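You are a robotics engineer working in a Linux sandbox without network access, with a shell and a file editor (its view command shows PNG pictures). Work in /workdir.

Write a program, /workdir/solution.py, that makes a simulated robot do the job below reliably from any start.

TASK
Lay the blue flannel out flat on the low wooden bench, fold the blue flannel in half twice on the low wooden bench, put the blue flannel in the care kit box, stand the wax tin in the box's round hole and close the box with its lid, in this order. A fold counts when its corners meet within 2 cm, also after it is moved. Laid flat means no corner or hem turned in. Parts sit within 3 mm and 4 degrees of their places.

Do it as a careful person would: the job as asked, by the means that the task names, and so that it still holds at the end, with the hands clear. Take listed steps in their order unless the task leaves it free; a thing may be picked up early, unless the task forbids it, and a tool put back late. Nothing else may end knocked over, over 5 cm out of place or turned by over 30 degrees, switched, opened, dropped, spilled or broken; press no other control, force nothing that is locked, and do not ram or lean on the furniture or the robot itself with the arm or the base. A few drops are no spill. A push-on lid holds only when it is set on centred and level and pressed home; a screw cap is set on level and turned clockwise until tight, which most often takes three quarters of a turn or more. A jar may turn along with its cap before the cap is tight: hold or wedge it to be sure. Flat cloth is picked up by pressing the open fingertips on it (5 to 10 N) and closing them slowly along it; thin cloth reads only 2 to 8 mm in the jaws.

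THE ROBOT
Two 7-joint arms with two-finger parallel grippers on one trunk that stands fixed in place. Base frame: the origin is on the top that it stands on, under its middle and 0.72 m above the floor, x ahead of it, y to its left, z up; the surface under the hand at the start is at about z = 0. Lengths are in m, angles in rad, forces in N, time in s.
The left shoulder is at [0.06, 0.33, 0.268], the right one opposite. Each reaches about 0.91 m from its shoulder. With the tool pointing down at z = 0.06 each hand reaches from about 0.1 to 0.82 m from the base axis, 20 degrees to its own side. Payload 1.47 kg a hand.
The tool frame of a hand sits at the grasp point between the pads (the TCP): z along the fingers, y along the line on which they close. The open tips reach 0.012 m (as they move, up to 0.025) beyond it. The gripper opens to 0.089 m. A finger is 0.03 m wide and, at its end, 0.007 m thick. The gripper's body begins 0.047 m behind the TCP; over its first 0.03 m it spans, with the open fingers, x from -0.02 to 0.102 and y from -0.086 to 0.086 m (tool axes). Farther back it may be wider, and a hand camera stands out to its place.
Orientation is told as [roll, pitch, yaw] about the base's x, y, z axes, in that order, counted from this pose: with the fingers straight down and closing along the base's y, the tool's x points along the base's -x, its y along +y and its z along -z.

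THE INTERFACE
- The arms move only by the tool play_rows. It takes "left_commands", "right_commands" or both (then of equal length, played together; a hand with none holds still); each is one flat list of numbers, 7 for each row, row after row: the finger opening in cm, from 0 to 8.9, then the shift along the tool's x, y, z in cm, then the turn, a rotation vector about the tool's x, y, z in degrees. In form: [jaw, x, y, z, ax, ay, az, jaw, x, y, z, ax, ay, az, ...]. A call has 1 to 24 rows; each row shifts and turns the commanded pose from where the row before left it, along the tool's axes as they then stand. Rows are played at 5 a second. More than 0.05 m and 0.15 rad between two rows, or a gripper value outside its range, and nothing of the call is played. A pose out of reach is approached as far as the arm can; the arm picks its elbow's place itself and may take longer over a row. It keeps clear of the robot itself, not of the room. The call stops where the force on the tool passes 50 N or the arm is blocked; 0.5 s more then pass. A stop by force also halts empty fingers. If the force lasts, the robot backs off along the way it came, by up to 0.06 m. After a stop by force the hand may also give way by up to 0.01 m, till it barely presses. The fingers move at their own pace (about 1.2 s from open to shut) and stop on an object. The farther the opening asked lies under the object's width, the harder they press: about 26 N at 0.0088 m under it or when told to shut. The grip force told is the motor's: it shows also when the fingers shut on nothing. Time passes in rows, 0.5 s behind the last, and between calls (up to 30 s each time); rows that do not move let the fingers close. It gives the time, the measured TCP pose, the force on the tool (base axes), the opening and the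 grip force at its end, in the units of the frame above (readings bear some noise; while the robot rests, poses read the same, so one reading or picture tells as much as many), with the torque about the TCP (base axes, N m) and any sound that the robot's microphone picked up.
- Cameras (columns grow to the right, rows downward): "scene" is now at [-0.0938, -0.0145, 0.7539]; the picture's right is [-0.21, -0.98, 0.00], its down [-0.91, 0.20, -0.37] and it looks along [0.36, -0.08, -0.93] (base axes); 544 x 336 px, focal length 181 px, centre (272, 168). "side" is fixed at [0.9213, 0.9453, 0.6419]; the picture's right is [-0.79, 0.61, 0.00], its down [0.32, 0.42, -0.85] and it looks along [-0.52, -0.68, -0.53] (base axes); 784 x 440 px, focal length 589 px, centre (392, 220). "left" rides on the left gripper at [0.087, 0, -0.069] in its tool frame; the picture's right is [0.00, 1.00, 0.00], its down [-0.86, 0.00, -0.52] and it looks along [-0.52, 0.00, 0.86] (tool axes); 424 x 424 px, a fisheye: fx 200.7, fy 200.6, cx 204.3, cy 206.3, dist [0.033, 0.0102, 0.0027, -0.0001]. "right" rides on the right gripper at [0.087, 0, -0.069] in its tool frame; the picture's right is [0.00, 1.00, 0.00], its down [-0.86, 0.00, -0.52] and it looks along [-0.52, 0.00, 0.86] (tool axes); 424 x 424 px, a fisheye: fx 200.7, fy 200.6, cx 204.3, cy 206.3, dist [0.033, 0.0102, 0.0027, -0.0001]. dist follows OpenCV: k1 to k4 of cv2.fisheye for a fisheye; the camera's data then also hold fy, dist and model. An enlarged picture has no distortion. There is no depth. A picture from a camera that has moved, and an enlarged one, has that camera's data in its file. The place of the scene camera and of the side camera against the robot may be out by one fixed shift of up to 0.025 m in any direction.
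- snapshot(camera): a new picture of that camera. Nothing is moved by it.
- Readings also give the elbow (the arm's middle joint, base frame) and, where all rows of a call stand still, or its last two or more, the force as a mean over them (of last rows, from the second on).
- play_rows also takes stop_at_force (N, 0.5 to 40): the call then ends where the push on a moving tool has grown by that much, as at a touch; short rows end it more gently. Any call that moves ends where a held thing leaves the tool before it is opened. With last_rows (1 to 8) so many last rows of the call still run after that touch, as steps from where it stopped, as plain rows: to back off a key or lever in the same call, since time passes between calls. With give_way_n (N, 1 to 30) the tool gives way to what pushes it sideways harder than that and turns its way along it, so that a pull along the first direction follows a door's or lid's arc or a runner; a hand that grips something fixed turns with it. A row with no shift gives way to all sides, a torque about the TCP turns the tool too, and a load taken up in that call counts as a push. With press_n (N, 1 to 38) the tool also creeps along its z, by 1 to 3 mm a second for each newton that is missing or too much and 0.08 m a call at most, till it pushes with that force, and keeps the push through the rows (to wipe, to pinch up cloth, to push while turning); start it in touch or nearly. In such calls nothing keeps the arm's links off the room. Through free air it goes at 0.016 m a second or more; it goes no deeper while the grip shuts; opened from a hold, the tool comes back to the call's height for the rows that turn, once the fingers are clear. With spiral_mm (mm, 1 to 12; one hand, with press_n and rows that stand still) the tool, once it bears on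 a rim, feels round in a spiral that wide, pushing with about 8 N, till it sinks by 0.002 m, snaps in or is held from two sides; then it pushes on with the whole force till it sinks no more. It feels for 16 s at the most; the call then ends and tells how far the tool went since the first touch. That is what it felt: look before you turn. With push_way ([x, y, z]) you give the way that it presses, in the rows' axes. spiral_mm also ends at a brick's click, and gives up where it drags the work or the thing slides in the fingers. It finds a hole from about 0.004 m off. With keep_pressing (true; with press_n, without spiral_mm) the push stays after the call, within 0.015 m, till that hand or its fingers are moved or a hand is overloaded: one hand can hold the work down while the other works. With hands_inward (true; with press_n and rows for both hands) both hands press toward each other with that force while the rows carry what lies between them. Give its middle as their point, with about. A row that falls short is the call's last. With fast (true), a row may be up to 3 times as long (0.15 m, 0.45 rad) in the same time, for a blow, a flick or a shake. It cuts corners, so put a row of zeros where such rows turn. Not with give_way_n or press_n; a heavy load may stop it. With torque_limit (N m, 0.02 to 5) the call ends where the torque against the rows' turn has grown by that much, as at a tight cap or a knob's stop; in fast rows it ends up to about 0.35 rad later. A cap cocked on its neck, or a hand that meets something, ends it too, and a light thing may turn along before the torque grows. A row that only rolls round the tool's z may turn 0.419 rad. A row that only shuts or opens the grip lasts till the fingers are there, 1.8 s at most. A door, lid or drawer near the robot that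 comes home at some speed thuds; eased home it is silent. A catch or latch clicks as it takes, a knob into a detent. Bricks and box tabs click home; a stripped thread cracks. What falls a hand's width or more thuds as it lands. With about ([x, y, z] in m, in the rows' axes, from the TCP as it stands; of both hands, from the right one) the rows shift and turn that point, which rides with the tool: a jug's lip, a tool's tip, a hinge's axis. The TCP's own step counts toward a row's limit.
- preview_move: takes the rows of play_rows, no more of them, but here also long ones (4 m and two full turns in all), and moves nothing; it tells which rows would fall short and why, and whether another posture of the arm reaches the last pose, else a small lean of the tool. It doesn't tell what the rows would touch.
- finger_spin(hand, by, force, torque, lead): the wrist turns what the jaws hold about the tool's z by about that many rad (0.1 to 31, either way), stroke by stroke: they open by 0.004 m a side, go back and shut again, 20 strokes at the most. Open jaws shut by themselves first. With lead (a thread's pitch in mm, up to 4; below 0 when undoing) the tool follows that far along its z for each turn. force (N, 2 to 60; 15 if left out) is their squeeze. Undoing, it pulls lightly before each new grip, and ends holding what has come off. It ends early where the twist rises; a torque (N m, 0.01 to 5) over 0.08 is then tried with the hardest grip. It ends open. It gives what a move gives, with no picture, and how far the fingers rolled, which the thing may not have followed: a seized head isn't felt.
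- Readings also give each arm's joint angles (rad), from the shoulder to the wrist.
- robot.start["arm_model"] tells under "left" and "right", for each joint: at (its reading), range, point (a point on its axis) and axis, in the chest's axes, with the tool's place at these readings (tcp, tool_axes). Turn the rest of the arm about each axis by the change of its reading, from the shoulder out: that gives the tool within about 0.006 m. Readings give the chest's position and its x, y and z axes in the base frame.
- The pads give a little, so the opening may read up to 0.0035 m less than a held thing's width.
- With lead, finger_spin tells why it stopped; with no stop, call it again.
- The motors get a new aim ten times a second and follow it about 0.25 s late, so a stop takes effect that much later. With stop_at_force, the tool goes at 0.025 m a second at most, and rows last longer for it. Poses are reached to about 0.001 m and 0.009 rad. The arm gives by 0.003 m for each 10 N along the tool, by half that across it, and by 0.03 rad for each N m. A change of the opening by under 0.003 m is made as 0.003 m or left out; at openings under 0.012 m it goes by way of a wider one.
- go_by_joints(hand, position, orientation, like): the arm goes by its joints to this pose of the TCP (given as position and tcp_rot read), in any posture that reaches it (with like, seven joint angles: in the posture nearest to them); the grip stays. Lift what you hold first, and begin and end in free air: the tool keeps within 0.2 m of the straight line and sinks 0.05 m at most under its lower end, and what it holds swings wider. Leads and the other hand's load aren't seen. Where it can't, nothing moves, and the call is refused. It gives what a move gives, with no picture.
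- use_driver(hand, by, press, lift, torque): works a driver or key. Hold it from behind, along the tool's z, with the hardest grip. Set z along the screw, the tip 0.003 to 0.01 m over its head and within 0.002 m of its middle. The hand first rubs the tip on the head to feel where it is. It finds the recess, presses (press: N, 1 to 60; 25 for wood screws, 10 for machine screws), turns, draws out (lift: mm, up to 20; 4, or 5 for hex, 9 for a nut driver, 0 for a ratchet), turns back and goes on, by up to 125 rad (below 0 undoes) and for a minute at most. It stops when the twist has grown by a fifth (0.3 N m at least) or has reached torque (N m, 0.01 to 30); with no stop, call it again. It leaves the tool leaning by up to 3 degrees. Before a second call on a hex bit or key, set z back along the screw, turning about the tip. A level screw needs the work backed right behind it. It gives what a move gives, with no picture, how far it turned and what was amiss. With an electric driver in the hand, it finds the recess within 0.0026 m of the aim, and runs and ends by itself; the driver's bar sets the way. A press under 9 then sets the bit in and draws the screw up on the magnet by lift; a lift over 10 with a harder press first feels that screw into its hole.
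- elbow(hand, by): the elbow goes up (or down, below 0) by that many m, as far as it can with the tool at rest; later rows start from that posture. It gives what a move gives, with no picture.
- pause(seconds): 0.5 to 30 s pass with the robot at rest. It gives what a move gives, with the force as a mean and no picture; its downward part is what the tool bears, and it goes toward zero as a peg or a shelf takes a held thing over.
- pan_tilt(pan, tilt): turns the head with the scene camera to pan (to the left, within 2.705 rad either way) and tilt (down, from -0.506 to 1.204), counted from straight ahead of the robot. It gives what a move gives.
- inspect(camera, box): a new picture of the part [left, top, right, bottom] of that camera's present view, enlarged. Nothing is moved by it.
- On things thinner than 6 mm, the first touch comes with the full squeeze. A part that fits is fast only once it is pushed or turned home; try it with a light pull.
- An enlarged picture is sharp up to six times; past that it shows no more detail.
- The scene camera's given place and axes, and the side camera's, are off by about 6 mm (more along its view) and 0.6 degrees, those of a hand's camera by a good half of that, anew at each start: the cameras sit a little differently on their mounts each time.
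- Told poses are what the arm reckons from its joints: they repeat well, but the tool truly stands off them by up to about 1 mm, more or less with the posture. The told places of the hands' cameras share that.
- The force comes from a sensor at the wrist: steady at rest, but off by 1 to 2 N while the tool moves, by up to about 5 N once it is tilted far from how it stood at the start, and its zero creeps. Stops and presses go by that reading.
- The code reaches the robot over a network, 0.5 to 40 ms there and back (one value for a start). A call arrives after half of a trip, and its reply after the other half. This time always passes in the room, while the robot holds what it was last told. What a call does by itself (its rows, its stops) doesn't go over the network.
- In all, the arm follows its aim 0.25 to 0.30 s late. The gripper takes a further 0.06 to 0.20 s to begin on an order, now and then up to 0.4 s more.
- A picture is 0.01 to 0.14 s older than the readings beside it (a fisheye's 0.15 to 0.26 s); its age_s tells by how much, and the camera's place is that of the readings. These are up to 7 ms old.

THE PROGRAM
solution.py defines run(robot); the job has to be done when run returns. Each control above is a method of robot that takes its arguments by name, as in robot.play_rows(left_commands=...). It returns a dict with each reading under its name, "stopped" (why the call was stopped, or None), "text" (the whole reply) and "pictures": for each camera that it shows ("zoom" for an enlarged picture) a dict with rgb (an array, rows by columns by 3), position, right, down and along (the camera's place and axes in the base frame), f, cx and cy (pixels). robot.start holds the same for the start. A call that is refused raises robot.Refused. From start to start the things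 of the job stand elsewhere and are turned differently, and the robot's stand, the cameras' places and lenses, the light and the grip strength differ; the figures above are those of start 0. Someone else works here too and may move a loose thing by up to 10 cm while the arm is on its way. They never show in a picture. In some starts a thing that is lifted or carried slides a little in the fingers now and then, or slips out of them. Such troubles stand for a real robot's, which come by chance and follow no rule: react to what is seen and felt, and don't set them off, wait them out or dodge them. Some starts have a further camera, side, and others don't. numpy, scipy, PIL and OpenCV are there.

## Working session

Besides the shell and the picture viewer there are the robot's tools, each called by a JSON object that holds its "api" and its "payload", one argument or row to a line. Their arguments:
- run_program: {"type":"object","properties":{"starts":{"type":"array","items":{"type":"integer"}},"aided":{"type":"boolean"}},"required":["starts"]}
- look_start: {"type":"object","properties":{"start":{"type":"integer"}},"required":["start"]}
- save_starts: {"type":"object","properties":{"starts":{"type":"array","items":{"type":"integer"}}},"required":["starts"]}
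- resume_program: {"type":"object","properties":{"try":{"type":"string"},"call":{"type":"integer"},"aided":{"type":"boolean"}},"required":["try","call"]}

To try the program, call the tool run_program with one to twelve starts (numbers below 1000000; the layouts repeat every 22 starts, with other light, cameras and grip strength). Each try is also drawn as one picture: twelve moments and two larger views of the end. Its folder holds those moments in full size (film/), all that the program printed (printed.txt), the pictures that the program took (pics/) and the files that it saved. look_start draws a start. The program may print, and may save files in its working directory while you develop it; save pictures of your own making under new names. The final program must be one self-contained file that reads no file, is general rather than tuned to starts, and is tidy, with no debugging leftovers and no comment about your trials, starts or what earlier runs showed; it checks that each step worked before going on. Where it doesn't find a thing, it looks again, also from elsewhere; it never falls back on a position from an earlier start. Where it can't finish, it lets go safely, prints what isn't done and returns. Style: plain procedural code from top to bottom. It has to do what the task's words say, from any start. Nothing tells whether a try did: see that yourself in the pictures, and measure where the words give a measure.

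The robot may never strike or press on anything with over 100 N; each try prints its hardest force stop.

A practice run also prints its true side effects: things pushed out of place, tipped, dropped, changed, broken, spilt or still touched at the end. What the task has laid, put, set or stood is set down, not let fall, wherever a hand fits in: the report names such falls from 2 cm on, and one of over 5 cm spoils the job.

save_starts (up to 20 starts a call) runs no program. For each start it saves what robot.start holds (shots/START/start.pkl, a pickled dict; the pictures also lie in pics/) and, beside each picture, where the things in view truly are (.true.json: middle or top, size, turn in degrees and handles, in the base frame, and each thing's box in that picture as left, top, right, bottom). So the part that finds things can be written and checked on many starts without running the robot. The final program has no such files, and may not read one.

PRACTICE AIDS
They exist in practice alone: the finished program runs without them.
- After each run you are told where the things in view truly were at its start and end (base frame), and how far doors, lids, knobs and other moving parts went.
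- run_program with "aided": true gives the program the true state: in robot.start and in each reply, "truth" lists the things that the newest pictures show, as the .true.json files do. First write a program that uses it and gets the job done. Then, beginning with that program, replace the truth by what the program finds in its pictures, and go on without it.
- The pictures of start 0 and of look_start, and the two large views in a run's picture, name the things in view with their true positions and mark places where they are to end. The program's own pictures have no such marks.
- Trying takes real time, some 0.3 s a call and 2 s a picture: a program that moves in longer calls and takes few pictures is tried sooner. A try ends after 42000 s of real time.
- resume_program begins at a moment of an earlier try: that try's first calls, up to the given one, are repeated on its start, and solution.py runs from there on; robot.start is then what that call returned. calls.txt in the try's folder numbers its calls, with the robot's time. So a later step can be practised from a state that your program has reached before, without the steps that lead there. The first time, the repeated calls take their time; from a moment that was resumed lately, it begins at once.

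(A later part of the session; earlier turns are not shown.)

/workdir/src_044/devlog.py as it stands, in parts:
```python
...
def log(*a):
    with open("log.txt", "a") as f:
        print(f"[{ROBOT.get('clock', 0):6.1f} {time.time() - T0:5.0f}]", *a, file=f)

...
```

{"api": "run_program", "payload": {
  "starts": [16,19,3,20,8,21,10,13,9,4,2,18],
  "aided": true
}}

```text
start 16: the program ran to its end; ended at 625 s after 367 calls; force stops 0; side effects: none; picture: runs/045_start16/film.png
truly, at the start (base frame, m): blue flannel middle [0.466, 0.123, 0.018], its own corners [[0.442, 0.03, 0.017], [0.528, 0.11, 0.002], [0.445, 0.237, 0.001], [0.373, 0.084, 0.002]], 25% lying open; low wooden bench top [0.297, 0.17, 0.0], turned 45.0 degrees; care kit box inside top [0.711, 0.23, 0.005], turned 45.0 degrees; red wax tin middle [0.122, -0.017, 0.016], turned 72.0 degrees; maple box lid middle [0.218, -0.18, 0.018], turned 143.0 degrees
truly, at the end (base frame, m): blue flannel middle [0.706, 0.236, 0.009], its own corners [[0.605, 0.24, 0.009], [0.607, 0.236, 0.008], [0.607, 0.24, 0.006], [0.611, 0.241, 0.012]], 26% lying open; low wooden bench top [0.297, 0.17, 0.0], turned 45.0 degrees; care kit box inside top [0.711, 0.23, 0.005], turned 45.0 degrees; red wax tin middle [0.122, -0.017, 0.016], turned 72.0 degrees; maple box lid middle [0.218, -0.18, 0.018], turned 143.0 degrees; care kit box middle [0.686, 0.254, 0.022], turned 45.0 degrees
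k 0
real 5225

start 19: the program ran to its end; ended at 596 s after 336 calls; force stops 0; side effects: none; picture: runs/045_start19/film.png
truly, at the start (base frame, m): blue flannel middle [0.397, 0.089, 0.02], its own corners [[0.34, 0.014, 0.004], [0.447, 0.05, 0.002], [0.472, 0.181, 0.001], [0.303, 0.084, 0.003]], 30% lying open; low wooden bench top [0.297, 0.17, 0.0], turned 45.0 degrees; care kit box inside top [0.711, 0.23, 0.005], turned 45.0 degrees; red wax tin middle [0.146, -0.015, 0.016], turned 47.0 degrees; maple box lid middle [0.211, -0.225, 0.018], turned 46.0 degrees
truly, at the end (base frame, m): blue flannel middle [0.429, 0.049, 0.002], its own corners [[0.421, -0.151, 0.011], [0.626, 0.043, 0.001], [0.433, 0.258, 0.001], [0.225, 0.053, 0.002]], 97% lying open; low wooden bench top [0.297, 0.17, 0.0], turned 45.0 degrees; care kit box inside top [0.711, 0.23, 0.005], turned 45.0 degrees; red wax tin middle [0.146, -0.015, 0.016], turned 47.0 degrees; maple box lid middle [0.211, -0.225, 0.018], turned 46.0 degrees
k 1
real 5238

start 3: the program ran to its end; ended at 581 s after 355 calls; force stops 0; side effects: none; picture: runs/045_start3/film.png
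truly, at the start (base frame, m): blue flannel middle [0.4, 0.069, 0.018], its own corners [[0.364, 0.0, 0.001], [0.463, 0.044, 0.002], [0.459, 0.157, 0.008], [0.289, 0.061, 0.003]], 29% lying open; low wooden bench top [0.297, 0.17, 0.0], turned 45.0 degrees; care kit box inside top [0.711, 0.23, 0.005], turned 45.0 degrees; red wax tin middle [0.145, -0.007, 0.016], turned 48.0 degrees; maple box lid middle [0.27, -0.169, 0.018], turned 124.0 degrees
truly, at the end (base frame, m): blue flannel middle [0.425, 0.166, 0.008], its own corners [[0.26, 0.234, 0.001], [0.408, 0.008, 0.001], [0.504, 0.073, 0.003], [0.468, 0.24, 0.003]], 53% lying open; low wooden bench top [0.297, 0.17, 0.0], turned 45.0 degrees; care kit box inside top [0.711, 0.23, 0.005], turned 45.0 degrees; red wax tin middle [0.145, -0.007, 0.016], turned 48.0 degrees; maple box lid middle [0.27, -0.169, 0.018], turned 124.0 degrees
k 2
real 5235

start 20: the program ran to its end; ended at 613 s after 380 calls; force stops 0; side effects: none; picture: runs/045_start20/film.png
truly, at the start (base frame, m): blue flannel middle [0.401, -0.029, 0.021], its own corners [[0.386, -0.108, 0.004], [0.452, -0.028, 0.002], [0.402, 0.101, 0.001], [0.32, -0.087, 0.003]], 32% lying open; low wooden bench top [0.297, 0.099, 0.0], turned 45.0 degrees; care kit box inside top [0.711, 0.159, 0.005], turned 45.0 degrees; red wax tin middle [0.13, -0.08, 0.016], turned 69.0 degrees; maple box lid middle [0.244, -0.212, 0.018], turned -50.0 degrees; care kit box middle [0.686, 0.184, 0.022], turned 45.0 degrees
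truly, at the end (base frame, m): blue flannel middle [0.463, 0.023, 0.003], its own corners [[0.48, -0.168, 0.001], [0.647, 0.012, 0.001], [0.474, 0.228, 0.001], [0.26, 0.021, 0.001]], 90% lying open; low wooden bench top [0.297, 0.099, 0.0], turned 45.0 degrees; care kit box inside top [0.711, 0.159, 0.005], turned 45.0 degrees; red wax tin middle [0.13, -0.08, 0.016], turned 69.0 degrees; maple box lid middle [0.244, -0.212, 0.018], turned -50.0 degrees; care kit box middle [0.686, 0.184, 0.022], turned 45.0 degrees
k 3
real 4779

start 8: the program ran to its end; ended at 583 s after 311 calls; force stops 0; side effects: none; picture: runs/045_start8/film.png
truly, at the start (base frame, m): blue flannel middle [0.428, 0.118, 0.017], its own corners [[0.395, 0.039, 0.005], [0.496, 0.082, 0.002], [0.485, 0.217, 0.001], [0.314, 0.088, 0.004]], 33% lying open; low wooden bench top [0.297, 0.17, 0.0], turned 45.0 degrees; care kit box inside top [0.711, 0.23, 0.005], turned 45.0 degrees; red wax tin middle [0.125, -0.038, 0.016], turned 53.0 degrees; maple box lid middle [0.244, -0.195, 0.018], turned -40.0 degrees; care kit box middle [0.686, 0.254, 0.022], turned 45.0 degrees
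truly, at the end (base frame, m): blue flannel middle [0.356, 0.151, 0.004], its own corners [[0.344, -0.048, 0.001], [0.543, 0.142, 0.008], [0.393, 0.334, 0.001], [0.193, 0.144, 0.001]], 83% lying open; low wooden bench top [0.297, 0.17, 0.0], turned 45.0 degrees; care kit box inside top [0.711, 0.23, 0.005], turned 45.0 degrees; red wax tin middle [0.125, -0.038, 0.016], turned 53.0 degrees; maple box lid middle [0.244, -0.195, 0.018], turned -40.0 degrees
k 4
real 4819

start 21: the program ran to its end; ended at 604 s after 383 calls; force stops 0; side effects: none; picture: runs/045_start21/film.png
truly, at the start (base frame, m): blue flannel middle [0.394, 0.021, 0.018], its own corners [[0.355, -0.051, 0.008], [0.46, -0.01, 0.002], [0.412, 0.144, 0.001], [0.301, -0.01, 0.003]], 28% lying open; low wooden bench top [0.297, 0.17, 0.0], turned 45.0 degrees; care kit box inside top [0.711, 0.23, 0.005], turned 45.0 degrees; red wax tin middle [0.124, -0.025, 0.016], turned 36.0 degrees; maple box lid middle [0.22, -0.213, 0.018], turned -141.0 degrees
truly, at the end (base frame, m): blue flannel middle [0.444, -0.031, 0.006], its own corners [[0.338, -0.025, 0.001], [0.333, -0.057, 0.001], [0.349, -0.004, 0.004], [0.374, -0.013, 0.007]], 28% lying open; low wooden bench top [0.297, 0.17, 0.0], turned 45.0 degrees; care kit box inside top [0.711, 0.23, 0.005], turned 45.0 degrees; red wax tin middle [0.124, -0.025, 0.016], turned 36.0 degrees; maple box lid middle [0.22, -0.213, 0.018], turned -141.0 degrees
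k 5
real 4928

start 10: the program ran to its end; ended at 597 s after 360 calls; force stops 0; side effects: none; picture: runs/045_start10/film.png
truly, at the start (base frame, m): blue flannel middle [0.425, 0.058, 0.017], its own corners [[0.41, -0.025, 0.001], [0.492, 0.045, 0.002], [0.458, 0.158, 0.017], [0.316, -0.005, 0.004]], 32% lying open; low wooden bench top [0.297, 0.099, 0.0], turned 45.0 degrees; care kit box inside top [0.711, 0.159, 0.005], turned 45.0 degrees; red wax tin middle [0.132, -0.084, 0.016], turned 35.0 degrees; maple box lid middle [0.3, -0.265, 0.018], turned 140.0 degrees; care kit box middle [0.686, 0.184, 0.022], turned 45.0 degrees
truly, at the end (base frame, m): blue flannel middle [0.465, 0.013, 0.002], its own corners [[0.47, -0.191, 0.001], [0.661, 0.019, 0.014], [0.457, 0.22, 0.001], [0.261, 0.005, 0.001]], 98% lying open; low wooden bench top [0.297, 0.099, 0.0], turned 45.0 degrees; care kit box inside top [0.711, 0.159, 0.005], turned 45.0 degrees; red wax tin middle [0.132, -0.084, 0.016], turned 35.0 degrees; maple box lid middle [0.301, -0.27, 0.018], turned 140.0 degrees; care kit box middle [0.686, 0.184, 0.022], turned 45.0 degrees
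k 6
real 4898

start 13: the program ran to its end; ended at 619 s after 375 calls; force stops 0; side effects: none; picture: runs/045_start13/film.png
truly, at the start (base frame, m): blue flannel middle [0.359, 0.099, 0.017], its own corners [[0.329, 0.005, 0.008], [0.42, 0.082, 0.002], [0.388, 0.195, 0.003], [0.251, 0.062, 0.002]], 28% lying open; low wooden bench top [0.297, 0.17, 0.0], turned 45.0 degrees; care kit box inside top [0.711, 0.23, 0.005], turned 45.0 degrees; red wax tin middle [0.126, -0.011, 0.016], turned 74.0 degrees; maple box lid middle [0.22, -0.223, 0.018], turned 43.0 degrees
truly, at the end (base frame, m): blue flannel middle [0.707, 0.238, 0.009], its own corners [[0.605, 0.241, 0.008], [0.608, 0.24, 0.007], [0.608, 0.243, 0.006], [0.612, 0.248, 0.011]], 26% lying open; low wooden bench top [0.297, 0.17, 0.0], turned 45.0 degrees; care kit box inside top [0.711, 0.23, 0.005], turned 45.0 degrees; red wax tin middle [0.126, -0.011, 0.016], turned 74.0 degrees; maple box lid middle [0.22, -0.223, 0.018], turned 43.0 degrees; care kit box middle [0.686, 0.254, 0.022], turned 45.0 degrees
k 7
real 4899

start 9: the program ran to its end; ended at 579 s after 339 calls; force stops 0; side effects: none; picture: runs/045_start9/film.png
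truly, at the start (base frame, m): blue flannel middle [0.452, 0.018, 0.017], its own corners [[0.446, -0.073, 0.01], [0.518, 0.008, 0.001], [0.46, 0.121, 0.001], [0.353, -0.056, 0.002]], 30% lying open; low wooden bench top [0.297, 0.17, 0.0], turned 45.0 degrees; care kit box inside top [0.711, 0.23, 0.005], turned 45.0 degrees; red wax tin middle [0.13, -0.007, 0.016], turned 59.0 degrees; maple box lid middle [0.264, -0.189, 0.018], turned -18.0 degrees; care kit box middle [0.686, 0.254, 0.022], turned 45.0 degrees
truly, at the end (base frame, m): blue flannel middle [0.316, 0.169, 0.001], its own corners [[0.327, -0.041, 0.001], [0.526, 0.179, 0.002], [0.302, 0.374, 0.001], [0.109, 0.159, 0.002]], 100% lying open; low wooden bench top [0.297, 0.17, 0.0], turned 45.0 degrees; care kit box inside top [0.711, 0.23, 0.005], turned 45.0 degrees; red wax tin middle [0.13, -0.007, 0.016], turned 59.0 degrees; maple box lid middle [0.264, -0.189, 0.018], turned -18.0 degrees
k 8
real 4808

start 4: the program ran to its end; ended at 577 s after 336 calls; force stops 0; side effects: none; picture: runs/045_start4/film.png
truly, at the start (base frame, m): blue flannel middle [0.422, 0.048, 0.018], its own corners [[0.391, -0.03, 0.001], [0.489, 0.018, 0.002], [0.463, 0.152, 0.001], [0.304, 0.021, 0.003]], 30% lying open; low wooden bench top [0.297, 0.17, 0.0], turned 45.0 degrees; care kit box inside top [0.711, 0.23, 0.005], turned 45.0 degrees; red wax tin middle [0.112, -0.02, 0.016], turned 52.0 degrees; maple box lid middle [0.215, -0.185, 0.018], turned 138.0 degrees
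truly, at the end (base frame, m): blue flannel middle [0.342, 0.238, 0.002], its own corners [[0.351, 0.031, 0.002], [0.542, 0.244, 0.001], [0.335, 0.449, 0.001], [0.164, 0.21, 0.001]], 96% lying open; low wooden bench top [0.297, 0.17, 0.0], turned 45.0 degrees; care kit box inside top [0.711, 0.23, 0.005], turned 45.0 degrees; red wax tin middle [0.112, -0.02, 0.016], turned 52.0 degrees; maple box lid middle [0.215, -0.185, 0.018], turned 138.0 degrees
k 9
real 4443

start 2: the program ran to its end; ended at 603 s after 365 calls; force stops 0; side effects: none; picture: runs/045_start2/film.png
truly, at the start (base frame, m): blue flannel middle [0.432, 0.044, 0.019], its own corners [[0.438, -0.043, 0.002], [0.503, 0.033, 0.002], [0.438, 0.136, 0.011], [0.352, -0.022, 0.003]], 28% lying open; low wooden bench top [0.297, 0.17, 0.0], turned 45.0 degrees; care kit box inside top [0.711, 0.23, 0.005], turned 45.0 degrees; red wax tin middle [0.129, -0.005, 0.016], turned 31.0 degrees; maple box lid middle [0.242, -0.192, 0.018], turned -38.0 degrees; care kit box middle [0.686, 0.254, 0.022], turned 45.0 degrees
truly, at the end (base frame, m): blue flannel middle [0.375, 0.089, 0.003], its own corners [[0.22, 0.056, 0.001], [0.456, 0.233, 0.001], [0.46, 0.215, 0.003], [0.216, 0.051, 0.004]], 49% lying open; low wooden bench top [0.297, 0.17, 0.0], turned 45.0 degrees; care kit box inside top [0.711, 0.23, 0.005], turned 45.0 degrees; red wax tin middle [0.129, -0.005, 0.016], turned 31.0 degrees; maple box lid middle [0.242, -0.192, 0.018], turned -38.0 degrees; care kit box middle [0.686, 0.254, 0.022], turned 45.0 degrees
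k 10
real 4958

start 18: the program ran to its end; ended at 578 s after 332 calls; force stops 0; side effects: none; picture: runs/045_start18/film.png
truly, at the start (base frame, m): blue flannel middle [0.408, 0.036, 0.02], its own corners [[0.391, -0.051, 0.009], [0.468, 0.023, 0.003], [0.429, 0.147, 0.001], [0.32, -0.008, 0.003]], 30% lying open; low wooden bench top [0.297, 0.17, 0.0], turned 45.0 degrees; care kit box inside top [0.711, 0.23, 0.005], turned 45.0 degrees; red wax tin middle [0.12, -0.018, 0.016], turned 53.0 degrees; maple box lid middle [0.208, -0.213, 0.018], turned -135.0 degrees
truly, at the end (base frame, m): blue flannel middle [0.337, 0.127, 0.003], its own corners [[0.328, -0.069, 0.004], [0.535, 0.132, 0.002], [0.362, 0.309, 0.003], [0.169, 0.132, 0.001]], 79% lying open; low wooden bench top [0.297, 0.17, 0.0], turned 45.0 degrees; care kit box inside top [0.711, 0.23, 0.005], turned 45.0 degrees; red wax tin middle [0.12, -0.018, 0.016], turned 53.0 degrees; maple box lid middle [0.208, -0.213, 0.018], turned -135.0 degrees
k 11
real 5140
```

```bash
cd /workdir; cat st.sh; ./st.sh 045 330 | grep -v "^  P"
```

```text
#!/bin/bash
# usage: st.sh NNN [width]
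for d in $(ls -d runs/$1_start* | sort -t t -k3 -n); do echo "== ${d#*_}"; sed -n '/STAT/,$p' $d/log.txt | grep -v '^ *$' | grep -v STAT | sed 's/sNone/s-/; s/!! the flannel would not lie as it should/LIMIT/; s/drag0 / /g; s/pair//g' | cut -c1-${2:-230}; done
== start2
 31s s- a0.28 [ 89 100] o0.28 z64: (l2 r3*)drag9 tease l2(26,24):70 tease r3(60,44):59 share0.86 
 68s s- a0.31 [ 88 102] o0.32 z58: (l2* r3) tease l2(28,16):70 
 95s s- a0.39 [102 130 180 231] o0.39 z50: (l2* r3) (24,60)z0.2 l2.4 (36,34)z0.2 r2.8 span267 
 166s s- a0.95 D17/16 [277 285 291 294] o0.93 z16: hem0 302 lx:43/rx:25 
 188s s0 a1.00 D15/17 [288 288 295 297] o0.99 z6: diag 13 in45 pull9.9 
 207s s0 a1.01 D-2/-3 [289 294 295 296] o0.99 z7: way-55 turn-15 tip0.35 l2.8/r2.8 sym-130,-130,126,131 l2.8/r2.8 
 245s s1 a0.52 [3 4] o0.51 z11: hem l lower 01 bow4.9 
 420s s- a0.46 [ 4 10] o0.46 z22: hem l way10 turn-30 tip0.55 
   in10 p16 l11.2/r3.8 sym124,-127,-118,127 
   in5 p16 l11.5/r4.9 sym125,-128,-119,128 !! the fingers got a poor bite 
 465s s- a0.44 [ 5 13] o0.44 z20: askew0.0/0.0 peel131/225 skim p3.5 z2.8 l2.8 skim p3.5 z2.8 r0.0 skim p5.5 z2.6 r0.7 skim p7.5 z2.3 r1.8 !! stopped in row 3 (right hand): the held thing left the tool;  
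 571s s- a0.47 [ 7 21] o0.48 z18: (l1* r3) tease r3(50,48):70 LIMIT 
 603s s- a0.50 [ 7 19] o0.49 z18:
== start3
 30s s- a0.30 [ 97 108] o0.29 z58: (l2* r3)drag34 tease l2(60,30):70 tease r3(60,18):70 share0.61 
 63s s- a0.36 [118 120 136 217] o0.35 z53: (l1* rx)drag329 tease l1(22,22):70 
 90s s- a0.42 [120 161 163 214] o0.41 z53: (l1* rx)drag361 (60,60)z0.4 l2.9 (lx* r0) (54,46)z0.1 r2.4 span251 
 174s s- a0.99 D-4/-2 [277 284 284 294] o0.95 z16: hem0 287 lx:33/rx:33 
 193s s0 a1.02 D3/-1 [292 292 295 296] o0.99 z8: diag 20 in45 pull4.8 
 213s s0 a1.03 D9/4 [292 293 296 296] o1.00 z8: way133 turn0 tip0.35 l2.9/r2.9 sym-133,-133,129,129 l2.9/r2.9 
 252s s1 a0.53 [4 6] o0.52 z9: hem r lower 13 bow2.5 
 439s s- a0.47 [6 7] o0.46 z20: hem r way-10 turn-53 tip0.55 
   in10 p16 l4.0/r5.3 sym110,-117,-123,105 l4.0/r4.8 
 475s s- a0.27 [14] o0.27 z13: 0:(4 4 z5) 1:(-8 -3 z1) 2:(1 -4 z2) 3:(2 2 z4) dress F-0.3 
 489s s- a0.27 [14] o0.27 z13: 0:(4 4 z5) 1:(-8 -3 z1) 2:(2 -4 z2) 3:(2 2 z4) askew0.0/1.1 peel174/107 skim p3.5 z6.0 l0.8 skim p5.5 z6.1 l0.4 skim p7.5 z5.9 l2.4 skim p3.5 z6.7 r2.9 span115 LIMIT 
 581s s- a0.55 [116 171 208 240] o0.53 z35:
== start4
 29s s- a0.30 [101 109] o0.30 z57: (l2* r3) tease l2(60,50):70 
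 59s s- a0.38 [107 113] o0.38 z46: (l2* r3) (60,60)z0.2 l2.9 (60,60)z0.2 r2.9 span262 
 133s s- a0.97 D23/16 [276 284 285 294] o0.96 z15: hem0 305 lx:45/rx:34 
 154s s0 a0.99 D18/18 [285 289 292 295] o0.98 z7: diag 13 in45 pull10.2 
 174s s0 a1.01 D-1/-3 [288 292 295 295] o0.99 z8: way-51 turn-7 tip0.35 l2.9/r2.9 sym-130,-129,126,130 l2.9/r2.9 
 214s s1 a0.52 [2 4] o0.51 z10: hem l lower 01 bow5.5 
 371s s- a0.46 [ 7 10] o0.45 z18: askew0.0/0.0 peel128/228 skim p3.5 z2.8 l2.3 skim p3.5 z2.9 r0.0 skim p5.5 z2.6 r1.7 span272 
 447s s- a0.81 [217 249 282 289] o0.80 z21: hem0 298 lx:86/rx:63 
 469s s- a0.97 D21/9 [261 290 292 295] o0.95 z14: hem1 291 l1:7/r0:30 
 490s s- a0.98 D24/12 [264 290 292 295] o0.96 z15: hem2 293 lx:29/rx:29 
 513s s- a0.97 D35/16 [256 289 295 297] o0.96 z14: hem0 296 lx:29/r1:7 
 534s s- a0.97 D37/19 [255 284 293 296] o0.95 z14: hem1 285 l1:0/rx:34 
 555s s- a0.98 D34/19 [263 290 291 294] o0.97 z15: hem2 293 lx:29/r1:0 LIMIT 
 577s s- a0.96 D39/23 [259 286 291 294] o0.96 z14:
== start8
 29s s- a0.33 [ 95 110] o0.33 z54: (l2* r3) tease l2(60,30):58 
 56s s- a0.37 [108 114] o0.37 z52: (l2* r3) (60,38)z0.4 l2.7 (60,60)z-0.5 r2.7 span249 
 123s s- a0.89 D28/16 [243 268 272 293] o0.87 z29: hem0 293 lx:75/rx:45 
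 145s s- a0.99 D29/21 [282 289 291 291] o0.98 z10: hem1 290 lx:31/rx:31 
 166s s- a1.00 D19/15 [280 290 293 296] o0.99 z9: hem2 288 l2:32/r3:0 
 189s s0 a1.00 D19/12 [283 289 290 296] o0.99 z9: diag 13 in45 pull8.4 
 209s s0 a1.01 D13/7 [287 292 293 296] o1.00 z9: diag 13 in45 pull6.6 
 229s s0 a1.01 D7/2 [289 291 292 295] o1.00 z9: diag 13 in45 pull5.2 
 248s s0 a1.01 D7/1 [288 290 292 295] o0.99 z9: way-53 turn-15 tip0.35 l2.7/r2.7 sym-131,-133,127,126 l2.7/r2.7 
 292s s1 a0.52 [ 9 10] o0.51 z15: hem l lower 01 bow7.3 
 513s s- a0.44 [14 15] o0.43 z35: askew0.0/0.0 peel146/187 skim p3.5 z2.4 l0.0 skim p5.5 z1.9 l2.4 skim p3.5 z2.1 r2.4 span255 LIMIT 
 582s s- a0.84 D35/32 [244 244 275 276] o0.83 z29:
== start9
 30s s- a0.30 [ 95 109] o0.30 z62: (l2* r3)drag25 tease l2(38,32):70 
 57s s- a0.35 [106 108] o0.36 z47: (l2* r3) (60,60)z0.9 l2.9 (60,60)z-0.2 r2.9 span262 
 128s s- a0.95 D18/18 [269 282 289 293] o0.95 z16: hem0 305 lx:25/rx:29 
 150s s0 a0.99 D22/21 [288 288 293 297] o0.99 z6: diag 13 in45 pull11.2 refused 
 173s s0 a1.00 D3/1 [291 294 295 296] o1.00 z7: diag 13 in45 pull4.9 
 193s s0 a1.00 D1/-1 [289 293 295 296] o0.99 z7: way-53 turn-15 tip0.35 l2.9/r2.9 sym-129,-131,126,131 l2.9/r2.9 
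 232s s1 a0.52 [2 5] o0.51 z12: hem l lower 01 bow4.7 
 409s s- a0.44 [ 6 10] o0.44 z18: hem l way10 turn-30 tip0.55 
   in10 p16 l10.7/r9.6 sym120,-119,-109,124 
   in5 p16 l9.9/r10.4 sym119,-120,-110,122 !! the fingers got a poor bite 
 457s s- a0.44 [ 5 10] o0.44 z18: askew0.0/0.0 peel131/207 skim p3.5 z3.3 l2.3 skim p3.5 z2.3 r3.2 skim p2.5 z2.6 r2.9 span251 
 536s s- a0.87 D16/8 [248 275 287 289] o0.86 z27: hem0 303 lx:6/rx:43 
 558s s- a0.97 D-6/-8 [284 287 288 291] o0.96 z13: hem1 287 lx:33/rx:33 LIMIT 
 579s s- a1.01 D-2/-4 [289 296 297 297] o1.00 z5:
== start10
 29s s- a0.32 [ 96 108] o0.32 z53: (lx r0*)drag28 tease lx(32,24):70 tease r0(42,16):70 share1.00 refused 
 68s s- a0.41 [153 170 182 200] o0.41 z43: (l2* r3)drag51 (50,60)z-0.6 l2.7 (lx* r3) (60,60)z0.0 r2.7 span257 
 161s s- a0.96 D23/17 [280 283 283 293] o0.96 z15: hem0 305 lx:33/rx:18 
 183s s- a0.98 D17/17 [284 289 290 296] o0.98 z10: hem1 285 l1:12/rx:34 
 203s s0 a0.99 D9/8 [288 289 294 295] o0.99 z7: diag 13 in45 pull7.0 
 222s s0 a1.01 D2/1 [291 293 296 296] o1.00 z7: way-62 turn-22 tip0.35 l2.7/r2.7 sym-131,-132,126,130 l2.7/r2.7 
 265s s1 a0.52 [2 4] o0.52 z10: hem l lower 01 bow2.7 
 429s s- a0.45 [ 4 15] o0.45 z20: askew0.0/0.0 peel121/217 skim p3.5 z2.7 l0.4 skim p5.5 z2.3 l2.7 skim p3.5 z2.5 r2.0 span261 
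 503s s- a0.90 D-7/-6 [258 282 284 296] o0.88 z25: hem0 257 lx:37/rx:26 
 525s s- a0.92 D-5/-6 [272 283 290 293] o0.91 z24: (l1* r0) (60,60)z0.1 l2.7 (60,60)z0.4 r2.7 span262 LIMIT 
 597s s- a0.99 D11/4 [284 287 287 291] o0.98 z14:
== start13
 28s s- a0.29 [ 97 117] o0.28 z55: (l2* r3)drag38 tease l2(60,24):70 tease r3(60,50):70 share0.64 
 60s s- a0.36 [110 124 141 207] o0.36 z56: (l2* r3) (46,60)z0.2 l2.9 (60,60)z0.2 r2.9 span267 
 133s s- a0.97 D17/12 [273 288 290 297] o0.95 z13: hem0 305 lx:45/rx:45 
 153s s0 a1.00 D17/17 [288 288 292 294] o0.98 z7: diag 13 in45 pull10.0 
 175s s0 a1.00 D-2/-4 [288 293 294 294] o0.99 z7: way-54 turn-7 tip0.35 l2.9/r2.9 sym-131,-132,123,128 l2.9/r2.9 
 214s s1 a0.52 [2 4] o0.51 z11: hem l lower 01 bow5.9 
 344s s- a0.47 [8 8] o0.45 z23: hem l way12 turn-30 tip0.55 
   in10 p16 l11.6/r12.3 sym123,-134,-127,114 
   in5 p16 l11.2/r6.4 sym122,-132,-126,113 !! the fingers got a poor bite 
 392s s- a0.47 [8 9] o0.47 z18: askew0.0/0.0 peel136/227 skim p3.5 z2.7 l1.6 skim p5.5 z2.0 l2.9 skim p3.5 z2.5 r2.9 span259 
 464s s- a0.83 [238 248 289 293] o0.82 z16: hem0 295 lx:79/rx:71 
 485s s0 a1.01 D2/3 [290 294 296 296] o0.99 z6: diag 13 in45 pull5.4 
 506s s0 a1.02 D-2/-3 [293 294 296 296] o1.00 z7: way-59 turn-15 tip0.35 l2.9/r3.2 sym-130,-132,128,131 l2.9/r2.9 
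 544s s1 a0.52 [2 2] o0.51 z10: hem l way9 turn-22 tip0.55 
   in10 p16 l6.4/r4.4 sym131,-133,-133,131 l6.0/r4.4 
 589s s2 a0.27 [11] o0.27 z18: l6.0 l4.8 l4.8 
 614s s2 a0.25 [10] o0.26 z27: 
 618s s- a0.25 [10] o0.26 z27:
== start16
 29s s- a0.25 [ 89 118] o0.25 z54: (l2* r3)drag63 tease l2(24,58):70 
 58s s- a0.33 [ 90 116] o0.33 z45: (l2* r3) (46,60)z0.3 l2.7 (60,56)z0.2 r2.7 span257 
 130s s- a0.97 D21/17 [278 287 289 290] o0.97 z11: hem0 297 lx:21/rx:41 
 151s s0 a1.00 D20/18 [288 290 293 295] o0.99 z6: diag 13 in45 pull10.2 
 171s s0 a1.00 D-0/-2 [291 293 293 294] o0.98 z7: way-56 turn-15 tip0.35 l3.3/r2.7 sym-132,-131,128,129 l3.3/r2.7 
 210s s1 a0.52 [2 6] o0.52 z10: hem l lower 01 bow7.9 
 364s s- a0.47 [ 4 26] o0.47 z17: askew0.0/0.0 peel136/229 skim p3.5 z2.6 l6.9 skim p2.5 z2.9 l2.7 skim p3.5 z2.7 r0.0 skim p5.5 z2.5 r0.9 skim p7.5 z2.3 r2.7 span249 
 471s s- a0.89 D-2/-6 [263 263 285 287] o0.88 z17: hem0 289 lx:39/rx:56 
 492s s0 a1.01 D-2/-3 [291 294 294 296] o1.00 z7: diag 20 in65 pull5.5 
 512s s0 a1.02 D1/-1 [294 294 295 296] o1.00 z6: way-50 turn-7 tip0.35 l2.7/r2.7 sym-132,-133,127,129 l2.7/r2.7 
 551s s1 a0.52 [2 3] o0.52 z11: hem l way10 turn-30 tip0.55 
   in10 p16 l6.0/r3.6 sym131,-133,-134,130 l6.0/r3.6 
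 596s s2 a0.27 [11] o0.27 z18: l6.9 l4.5 l4.5 
 620s s2 a0.25 [8] o0.26 z23: 
 625s s- a0.25 [8] o0.26 z23:
== start18
 28s s- a0.30 [ 83 107] o0.30 z64: (l2* r3) tease l2(60,32):70 tease r3(60,40):70 share0.65 refused 
 62s s- a0.37 [ 97 112] o0.37 z54: (l2* r3) (60,48)z-0.4 l2.8 (60,60)z0.3 r2.8 span262 
 131s s- a0.97 D18/19 [280 282 286 295] o0.96 z13: hem0 302 lx:38/rx:38 
 152s s0 a1.00 D15/18 [285 290 294 296] o0.98 z10: diag 13 in45 pull10.2 
 171s s0 a1.01 D-1/2 [291 292 295 295] o1.00 z8: diag 13 in45 pull5.1 
 192s s0 a1.00 D-5/-4 [290 291 294 295] o0.99 z8: way-59 turn-15 tip0.35 l2.8/r2.8 sym-130,-132,126,131 l2.8/r2.8 
 231s s1 a0.52 [2 4] o0.51 z10: hem l lower 01 bow6.7 
 406s s- a0.48 [ 3 16] o0.47 z17: hem l way14 turn-22 tip0.55 
   in10 p16 l11.5/r2.8 sym121,-134,-119,120 
   in5 p16 l11.2/r4.0 sym121,-131,-117,119 !! the fingers got a poor bite 
 451s s- a0.46 [ 3 15] o0.45 z19: askew0.0/0.0 peel127/223 skim p3.5 z2.3 l1.2 skim p5.5 z1.9 l2.5 skim p3.5 z3.4 r0.0 skim p5.5 z2.9 r1.5 skim p7.5 z3.1 r3.1 skim p6.5 z2.9 r2.8 span243 LIMIT 
 578s s- a0.81 D14/9 [248 256 262 289] o0.79 z20:
== start19
 32s s- a0.29 [ 79 113] o0.30 z62: (l2* r3)drag32 (60,60)z0.0 l2.7 (60,60)z0.0 r2.7 span257 
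 99s s- a0.96 D21/15 [272 284 290 291] o0.94 z15: hem0 304 lx:43/rx:43 
 120s s0 a1.00 D17/16 [288 289 294 297] o0.99 z7: diag 13 in45 pull9.5 
 140s s0 a1.01 D-2/-3 [291 293 296 297] o1.00 z6: way-59 turn-15 tip0.35 l2.7/r2.7 sym-131,-131,127,130 l2.7/r2.7 
 180s s1 a0.53 [4 6] o0.51 z12: hem l lower 01 bow6.5 
 358s s- a0.47 [ 5 12] o0.46 z16: hem l way17 turn-22 tip0.55 
   in10 p16 l11.5/r7.6 sym116,-138,-128,117 
   in5 p16 l11.1/r12.0 sym113,-140,-131,115 !! the fingers got a poor bite 
 404s s- a0.47 [ 5 13] o0.46 z16: askew0.0/0.0 peel129/228 skim p3.5 z2.5 l0.0 skim p5.5 z2.3 l2.1 skim p3.5 z2.8 r0.4 skim p5.5 z2.6 r6.1 skim p4.5 z2.8 r2.7 span272 
 503s s- a0.84 [222 255 268 294] o0.82 z22: hem0 287 lx:63/rx:80 
 526s s- a0.91 [228 283 290 292] o0.89 z19: (l1* r0) (60,60)z0.6 l2.7 (60,60)z0.3 r2.7 span257 LIMIT 
 596s s- a0.98 D8/13 [282 283 289 292] o0.97 z15:
== start20
 29s s- a0.32 [ 69 104] o0.32 z66: (l2* rx)drag225 tease l2(60,28):70 
 57s s- a0.42 [ 90 105] o0.43 z65: (l2* rx)drag150 (60,60)z-0.1 l2.8 (lx* r3) (60,60)z-0.1 r2.5 span251 
 137s s- a0.98 D15/12 [276 284 289 291] o0.98 z16: hem0 301 lx:42/rx:42 
 158s s0 a1.00 D15/15 [290 291 293 296] o0.97 z6: diag 13 in45 pull9.3 
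 177s s0 a1.00 D-1/-1 [291 293 293 294] o0.99 z6: way-53 turn-7 tip0.35 l2.8/r2.8 sym-131,-131,128,129 l2.8/r2.8 
 218s s1 a0.52 [2 7] o0.51 z12: hem l lower 01 bow7.1 
 364s s- a0.47 [4 7] o0.47 z20: askew0.0/0.0 peel130/230 skim p3.5 z2.4 l2.5 skim p3.5 z2.9 r0.0 skim p5.5 z2.7 r2.5 span226 
 437s s- a0.78 [184 241 272 284] o0.78 z36: (l2* r3) tease l2(60,22):70 tease r3(50,32):62 share0.40 
 470s s- a0.84 [205 259 272 298] o0.82 z32: (l2* r3) (60,60)z-0.3 l2.5 (60,60)z0.4 r2.8 span195 
 528s s- a0.83 [227 273 280 296] o0.83 z40: hem0 236 lx:39/rx:37 
 548s s- a0.88 [233 296 296 296] o0.88 z37: (l1* r0) (60,60)z0.5 l2.5 (60,60)z0.4 r2.8 span195 LIMIT 
 613s s- a0.91 D9/11 [246 277 290 298] o0.90 z17:
== start21
 26s s- a0.28 [ 68 113] o0.28 z51: (l2* r3)drag1 (58,54)z-0.2 l2.4 (58,52)z0.0 r2.4 span237 
 85s s- a0.97 D15/20 [275 278 285 290] o0.96 z16: hem0 283 lx:43/rx:29 
 106s s0 a0.99 D16/16 [287 287 291 293] o0.98 z7: diag 13 in45 pull9.7 
 130s s0 a1.00 D-3/-0 [286 292 294 296] o0.99 z8: way-53 turn-7 tip0.35 l2.9/r2.9 sym-129,-132,123,132 l2.9/r2.9 
 170s s1 a0.51 [2 4] o0.51 z12: hem l lower 01 bow7.3 
 320s s- a0.46 [12 12] o0.47 z22: hem l way6 turn-30 tip0.55 
   in10 p16 l6.5/r3.6 sym113,-131,-120,103 l4.3/r3.2 
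 362s s- a0.28 [46] o0.28 z17: 0:(-11 11 z2) 1:(22 -21 z1) 2:(-6 6 z2) 3:(-5 4 z5) dress F0.2 
 375s s- a0.28 [46] o0.28 z17: 0:(-11 11 z2) 1:(22 -21 z1) 2:(-7 5 z1) 3:(-4 5 z5) askew0.0/1.1 peel-84/104 skim p3.5 z6.0 l1.9 skim p3.5 z3.8 r3.6 skim p2.5 z3.4 r2.9 span112 
 442s s- a0.28 [52] o0.28 z27: (lx* r1)drag29 tease r1(60,24):70 
 473s s- a0.28 [52] o0.29 z26: (lx* r1)drag25 tease r1(60,24):62 
 509s s- a0.28 [52] o0.28 z26: (lx* r1)drag25 (60,60)z2.2 tease lx(60,60):70 
 545s s- a0.28 [52] o0.28 z25: (lx* r1)drag19 (60,60)z1.7 l2.9 (60,24)z0.4 r0.0 !! no second corner can be taken LIMIT 
 604s s- a0.28 [60] o0.28 z28:
```

```bash
cd /workdir; cat > pr.py <<'E'
import re,glob,sys,numpy as np
rows=[]
for f in sorted(glob.glob('runs/%s_*/log.txt'%sys.argv[1])):
    t=open(f).read(); t=t[t.rfind('STAT'):]
    print(f, re.findall(r'hem . lower \d\d bow\S+',t))
    for l in t.split('\n'):
        if l.startswith('  P'):
            print(l[:120])
            m=re.match(r'  P c(\S+) in(\d+) p(\d+) st(\d+) g(\d+) dr(\d+) l(\S+)/r(\S+) W(\S+) z(\S+) low(\S+) top(\S+)',l)
            if m: rows.append([float(x) for x in m.groups()])
r=np.array(rows)
for k,n in enumerate(['c','in','p','st','g','dr']):
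    for v in np.unique(r[:,k]):
        s=r[r[:,k]==v]; print(n,v,len(s),'thick %.2f'%(s[:,8]>=3.4).mean(),'>6: %.2f'%(s[:,8]>=6).mean(),'W %.1f low %.1f top %.1f'%(s[:,8].mean(),s[:,10].mean(),s[:,11].mean()))
E
python3 pr.py 045
```

```text
runs/045_start10/log.txt ['hem l lower 01 bow2.7']
  P c0 in25 p11 st3 g51 dr6 l5.2/r12.4 W5.2 z2.3 low36 top46 len295 
  P c8 in25 p22 st3 g51 dr0 no room 
  P c-8 in25 p11 st9 g51 dr0 l4.8/r3.6 W4.8 z2.2 low33 top33 len277 
  P c4 in10 p11 st9 g51 dr6 l2.4/r10.8 W2.4 z2.5 low18 top19 len266 
  P c-4 in25 p22 st9 g45 dr0 l4.0/r4.0 W4.0 z2.1 low18 top18 len262 
  P c8 in10 p11 st3 g45 dr6 l10.4/r4.0 W10.4 z2.4 low15 top18 len268 
  P c-8 in25 p22 st3 g45 dr6 l6.8/r4.0 W6.8 z2.2 low19 top21 len260 
  P c0 in25 p11 st3 g45 dr0 l4.0/r10.4 W4.0 z2.0 low24 top28 len260 
runs/045_start13/log.txt ['hem l lower 01 bow5.9']
  P c0 in10 p11 st9 g45 dr0 l5.2/r3.2 W5.2 z2.3 low30 top34 len291 
  P c8 in10 p22 st9 g45 dr6 no room 
  P c-8 in10 p22 st3 g51 dr6 l8.5/r3.6 W8.5 z2.9 low33 top37 len276 
  P c4 in10 p22 st3 g45 dr0 l11.6/r3.6 W11.6 z2.5 low18 top20 len278 
  P c-4 in25 p22 st9 g51 dr6 l4.4/r3.2 W4.4 z2.4 low38 top39 len263 
  P c8 in10 p22 st9 g51 dr0 no room 
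  P c-8 in10 p11 st3 g51 dr0 l11.6/r4.4 W11.6 z2.5 low20 top27 len263 
  P c0 in25 p11 st9 g45 dr6 l11.6/r4.0 W11.6 z2.7 low8 top8 len280 
runs/045_start16/log.txt ['hem l lower 01 bow7.9']
  P c0 in10 p11 st3 g45 dr6 l2.7/r4.5 W2.7 z2.4 low32 top38 len288 
  P c8 in25 p11 st3 g51 dr6 l4.5/r12.9 W4.5 z2.9 low43 top53 len262 
  P c-8 in10 p11 st3 g51 dr0 l3.9/r3.6 W3.9 z2.7 low20 top23 len257 
  P c4 in25 p11 st3 g45 dr0 l11.1/r9.6 W11.1 z2.8 low11 top13 len265 
  P c-4 in10 p11 st9 g45 dr0 l10.8/r4.8 W10.8 z2.6 low23 top24 len264 
  P c8 in10 p22 st9 g45 dr6 no room 
  P c-8 in10 p22 st3 g51 dr6 l11.1/r3.9 W11.1 z2.5 low17 top16 len263 
  P c0 in10 p22 st9 g51 dr0 l11.7/r10.8 W11.7 z2.6 low9 top13 len283 
runs/045_start18/log.txt ['hem l lower 01 bow6.7']
  P c0 in10 p22 st9 g45 dr6 l2.8/r6.8 W2.8 z1.8 low36 top37 len291 
  P c8 in25 p22 st9 g45 dr0 l2.8/r3.7 W2.8 z1.6 low31 top36 len278 
  P c-8 in10 p22 st3 g45 dr0 l4.7/r7.1 W4.7 z1.9 low21 top24 len277 
  P c4 in10 p11 st9 g45 dr0 l6.8/r11.5 W6.8 z2.6 low17 top18 len278 
  P c-4 in25 p22 st9 g51 dr6 l11.5/r9.9 W11.5 z2.3 low23 top21 len274 
  P c8 in10 p22 st9 g51 dr0 l10.9/r4.0 W10.9 z2.1 low18 top18 len273 
  P c-8 in25 p22 st3 g45 dr6 l4.0/r7.1 W4.0 z1.9 low19 top25 len274 
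  P c0 in25 p11 st9 g45 dr6 l4.0/r7.1 W4.0 z2.2 low19 top19 len276 
runs/045_start19/log.txt ['hem l lower 01 bow6.5']
  P c0 in25 p22 st3 g45 dr6 l2.3/r3.6 W2.3 z2.2 low35 top41 len287 
  P c8 in25 p22 st9 g45 dr0 l2.7/r6.7 W2.7 z2.0 low27 top31 len281 
  P c-8 in10 p22 st3 g45 dr0 l22.1/r22.9 W22.1 z3.0 low13 top14 len277 
  P c4 in25 p11 st9 g51 dr0 l4.0/r10.5 W4.0 z2.3 low24 top29 len268 
  P c-4 in25 p22 st9 g51 dr6 l12.0/r3.6 W12.0 z2.4 low13 top17 len274 
  P c8 in25 p11 st9 g45 dr6 no room 
  P c-8 in10 p11 st9 g51 dr6 l10.5/r7.6 W10.5 z2.6 low20 top21 len269 
  P c0 in25 p22 st3 g51 dr0 l11.5/r6.7 W11.5 z2.4 low18 top20 len275 
runs/045_start2/log.txt ['hem l lower 01 bow4.9']
  P c0 in10 p22 st3 g51 dr6 l5.9/r3.5 W5.9 z2.5 low35 top37 len291 
  P c8 in10 p11 st3 g51 dr0 l2.8/r3.8 W2.8 z2.9 low36 top37 len275 
  P c-8 in25 p11 st3 g51 dr6 l11.5/r3.5 W11.5 z2.7 low19 top21 len277 
  P c4 in10 p11 st9 g51 dr6 l11.5/r3.2 W11.5 z2.7 low20 top20 len284 
  P c-4 in25 p22 st3 g51 dr0 l11.9/r3.8 W11.9 z2.4 low33 top35 len275 
  P c8 in25 p11 st9 g51 dr0 l11.2/r9.5 W11.2 z2.5 low18 top18 len276 
  P c-8 in25 p11 st3 g45 dr0 l3.8/r3.8 W3.8 z2.4 low17 top22 len279 
  P c0 in10 p11 st3 g45 dr6 l11.2/r3.2 W11.2 z2.7 low27 top28 len270 
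runs/045_start20/log.txt ['hem l lower 01 bow7.1']
  P c0 in10 p11 st9 g45 dr0 l3.6/r3.1 W3.6 z2.4 low32 top36 len293 
  P c8 in25 p11 st9 g51 dr0 no room 
  P c-8 in10 p11 st3 g45 dr6 l8.1/r3.6 W8.1 z4.1 low35 top39 len273 
  P c4 in25 p22 st9 g51 dr6 l12.0/r10.9 W12.0 z2.6 low20 top23 len269 
  P c-4 in25 p11 st3 g51 dr6 l12.0/r9.5 W12.0 z2.7 low17 top20 len271 
  P c8 in10 p22 st3 g45 dr0 no room 
  P c-8 in10 p11 st3 g51 dr0 l11.5/r2.8 W11.5 z2.7 low20 top23 len269 
  P c0 in25 p22 st3 g51 dr0 l3.9/r6.7 W3.9 z2.4 low29 top30 len275 
runs/045_start21/log.txt ['hem l lower 01 bow7.3']
  P c0 in25 p22 st9 g45 dr0 l3.2/r7.2 W3.2 z2.1 low34 top38 len291 
  P c8 in25 p11 st9 g51 dr0 no room 
  P c-8 in25 p11 st3 g51 dr6 l6.0/r2.9 W6.0 z2.2 low36 top46 len276 
  P c4 in10 p22 st9 g51 dr0 l11.5/r5.6 W11.5 z2.3 low19 top22 len277 
  P c-4 in10 p11 st3 g51 dr0 l11.5/r3.6 W11.5 z2.3 low22 top21 len279 
  P c8 in10 p22 st9 g45 dr6 no room 
  P c-8 in25 p11 st9 g45 dr6 l4.0/r4.0 W4.0 z2.2 low17 top18 len277 
  P c0 in10 p11 st9 g51 dr6 l10.0/r4.8 W10.0 z2.7 low17 top16 len262 
runs/045_start3/log.txt ['hem r lower 13 bow2.5']
  P c0 in10 p11 st9 g51 dr6 l4.3/r4.3 W4.3 z2.5 low35 top35 len285 
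  P c8 in25 p22 st9 g45 dr0 l3.6/r3.6 W3.6 z2.1 low30 top31 len269 
  P c-8 in10 p22 st3 g51 dr6 l10.0/r4.0 W4.0 z2.0 low25 top27 len263 
  P c4 in25 p11 st3 g45 dr0 l4.3/r11.5 W11.5 z2.5 low17 top19 len262 
  P c-4 in25 p22 st3 g45 dr6 l6.7/r2.4 W2.4 z1.9 low24 top24 len260 
  P c8 in10 p22 st9 g45 dr6 l4.8/r11.5 W11.5 z2.6 low12 top14 len257 
  P c-8 in10 p22 st9 g51 dr0 l3.2/r6.0 W6.0 z2.2 low30 top30 len249 
  P c0 in25 p11 st9 g45 dr6 l4.0/r4.3 W4.3 z2.3 low28 top29 len256 
runs/045_start4/log.txt ['hem l lower 01 bow5.5']
  P c0 in25 p22 st3 g51 dr0 l4.3/r9.6 W4.3 z2.4 low36 top36 len294 
  P c8 in10 p22 st3 g45 dr0 no room 
  P c-8 in10 p22 st9 g45 dr6 l3.5/r4.1 W3.5 z2.1 low32 top34 len280 
  P c4 in10 p11 st3 g51 dr0 l11.6/r3.5 W11.6 z2.7 low24 top24 len277 
  P c-4 in25 p22 st9 g45 dr0 l4.9/r2.0 W4.9 z2.1 low27 top27 len270 
  P c8 in10 p22 st9 g51 dr0 l7.5/r4.3 W7.5 z2.3 low18 top17 len271 
  P c-8 in25 p11 st3 g51 dr6 l11.3/r3.2 W11.3 z2.5 low15 top18 len273 
  P c0 in25 p22 st3 g45 dr6 l11.3/r9.9 W11.3 z2.4 low25 top24 len269 
runs/045_start8/log.txt ['hem l lower 01 bow7.3']
  P c0 in25 p11 st3 g45 dr0 l4.0/r3.6 W4.0 z2.3 low33 top37 len289 
  P c8 in10 p22 st3 g51 dr6 l11.6/r4.4 W11.6 z2.5 low43 top44 len265 
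  P c-8 in10 p22 st3 g45 dr0 l11.6/r4.0 W11.6 z2.3 low14 top17 len266 
  P c4 in25 p22 st3 g45 dr6 l3.6/r7.2 W3.6 z2.0 low18 top19 len266 
  P c-4 in10 p11 st3 g45 dr6 l11.6/r6.0 W11.6 z2.4 low13 top13 len275 
  P c8 in10 p11 st9 g45 dr0 no room 
  P c-8 in25 p22 st9 g51 dr6 l12.4/r7.2 W12.4 z2.2 low22 top26 len269 
  P c0 in25 p22 st3 g51 dr0 !! refused: the controller broke the call off; the robot may have moved 
runs/045_start9/log.txt ['hem l lower 01 bow4.7']
  P c0 in25 p22 st9 g51 dr6 l6.4/r3.2 W6.4 z3.0 low56 top59 len276 
  P c8 in10 p11 st9 g51 dr6 l11.6/r4.1 W11.6 z3.0 low28 top27 len263 
  P c-8 in25 p11 st3 g45 dr0 l8.7/r4.3 W8.7 z4.2 low12 top20 len266 
  P c4 in10 p11 st9 g45 dr0 l11.3/r10.7 W11.3 z3.3 low16 top15 len266 
  P c-4 in10 p11 st3 g45 dr6 l11.6/r3.5 W11.6 z3.1 low19 top21 len266 
  P c8 in10 p22 st3 g51 dr6 l3.2/r6.1 W3.2 z2.3 low26 top26 len260 
  P c-8 in25 p11 st9 g51 dr0 l11.9/r10.4 W11.9 z3.4 low10 top18 len267 
  P c0 in25 p11 st9 g45 dr6 l10.4/r7.2 W10.4 z3.1 low27 top28 len246 
c -8.0 24 thick 1.00 >6: 0.67 W 8.4 low 21.6 top 25.0
c -4.0 12 thick 0.92 >6: 0.67 W 9.0 low 22.5 top 23.3
c 0.0 23 thick 0.83 >6: 0.35 W 6.3 low 28.7 top 31.2
c 4.0 12 thick 0.92 >6: 0.75 W 9.1 low 18.5 top 20.1
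c 8.0 13 thick 0.69 >6: 0.54 W 7.3 low 26.5 top 28.5
in 10.0 41 thick 0.88 >6: 0.68 W 8.7 low 23.4 top 25.0
in 25.0 43 thick 0.88 >6: 0.47 W 7.0 low 24.6 top 27.5
p 11.0 44 thick 0.93 >6: 0.61 W 8.1 low 22.8 top 25.5
p 22.0 40 thick 0.82 >6: 0.53 W 7.5 low 25.4 top 27.2
st 3.0 44 thick 0.89 >6: 0.59 W 8.1 low 24.2 top 27.1
st 9.0 40 thick 0.88 >6: 0.55 W 7.5 low 23.8 top 25.4
g 45.0 41 thick 0.83 >6: 0.46 W 7.1 low 22.6 top 24.9
g 51.0 43 thick 0.93 >6: 0.67 W 8.6 low 25.4 top 27.6
dr 0.0 40 thick 0.90 >6: 0.55 W 7.9 low 22.6 top 24.9
dr 6.0 44 thick 0.86 >6: 0.59 W 7.8 low 25.3 top 27.5
```

```bash
cd /workdir; cat seq.py | head -30; python3 seq.py 'zoom|taut|fold top|fold landed' 6 250 045_start21:330:610 045_start3:440:590 2>&1 | tail -3
```

```text
"""seq.py rundir t0 t1 tagregex cols height : montage of pictures in a time window"""
exec(open('/workdir/dev.py').read())
import re
ims=[]
for spec in sys.argv[4:]:
    d,t0,t1=spec.split(':'); d='runs/'+d.replace('_','_start')
    for e in events(d):
        if float(t0)<=e['clock']<=float(t1) and re.fullmatch(sys.argv[1],e['tag']):
            im=cv2.imread(e['file']); im=(255*(im/255.)**0.55).astype(np.uint8) if e['tag']=='gathered' else im; H=int(sys.argv[3])
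            if e['camera']=='side' and im.shape[1]>im.shape[0]*1.4: c=(im.shape[1]-int(im.shape[0]*1.4))//2; im=im[:,c:im.shape[1]-c]
            im=cv2.resize(im,(int(im.shape[1]*H/im.shape[0]),H),interpolation=cv2.INTER_AREA); ims.append(label(im,'%s %.0f %s'%(d[14:],e['clock'],e['tag'])))
n=int(sys.argv[2]); rows=[np.hstack(ims[k:k+n]) for k in range(0,len(ims),n)]; W=max(r.shape[1] for r in rows)
cv2.imwrite('/tmp/a.png',np.vstack([np.pad(r,((0,0),(0,W-r.shape[1]),(0,0))) for r in rows])); print(len(ims))
             ~~~~~~^^^
  File "<string>", line 20, in events
IndexError: list index out of range
```

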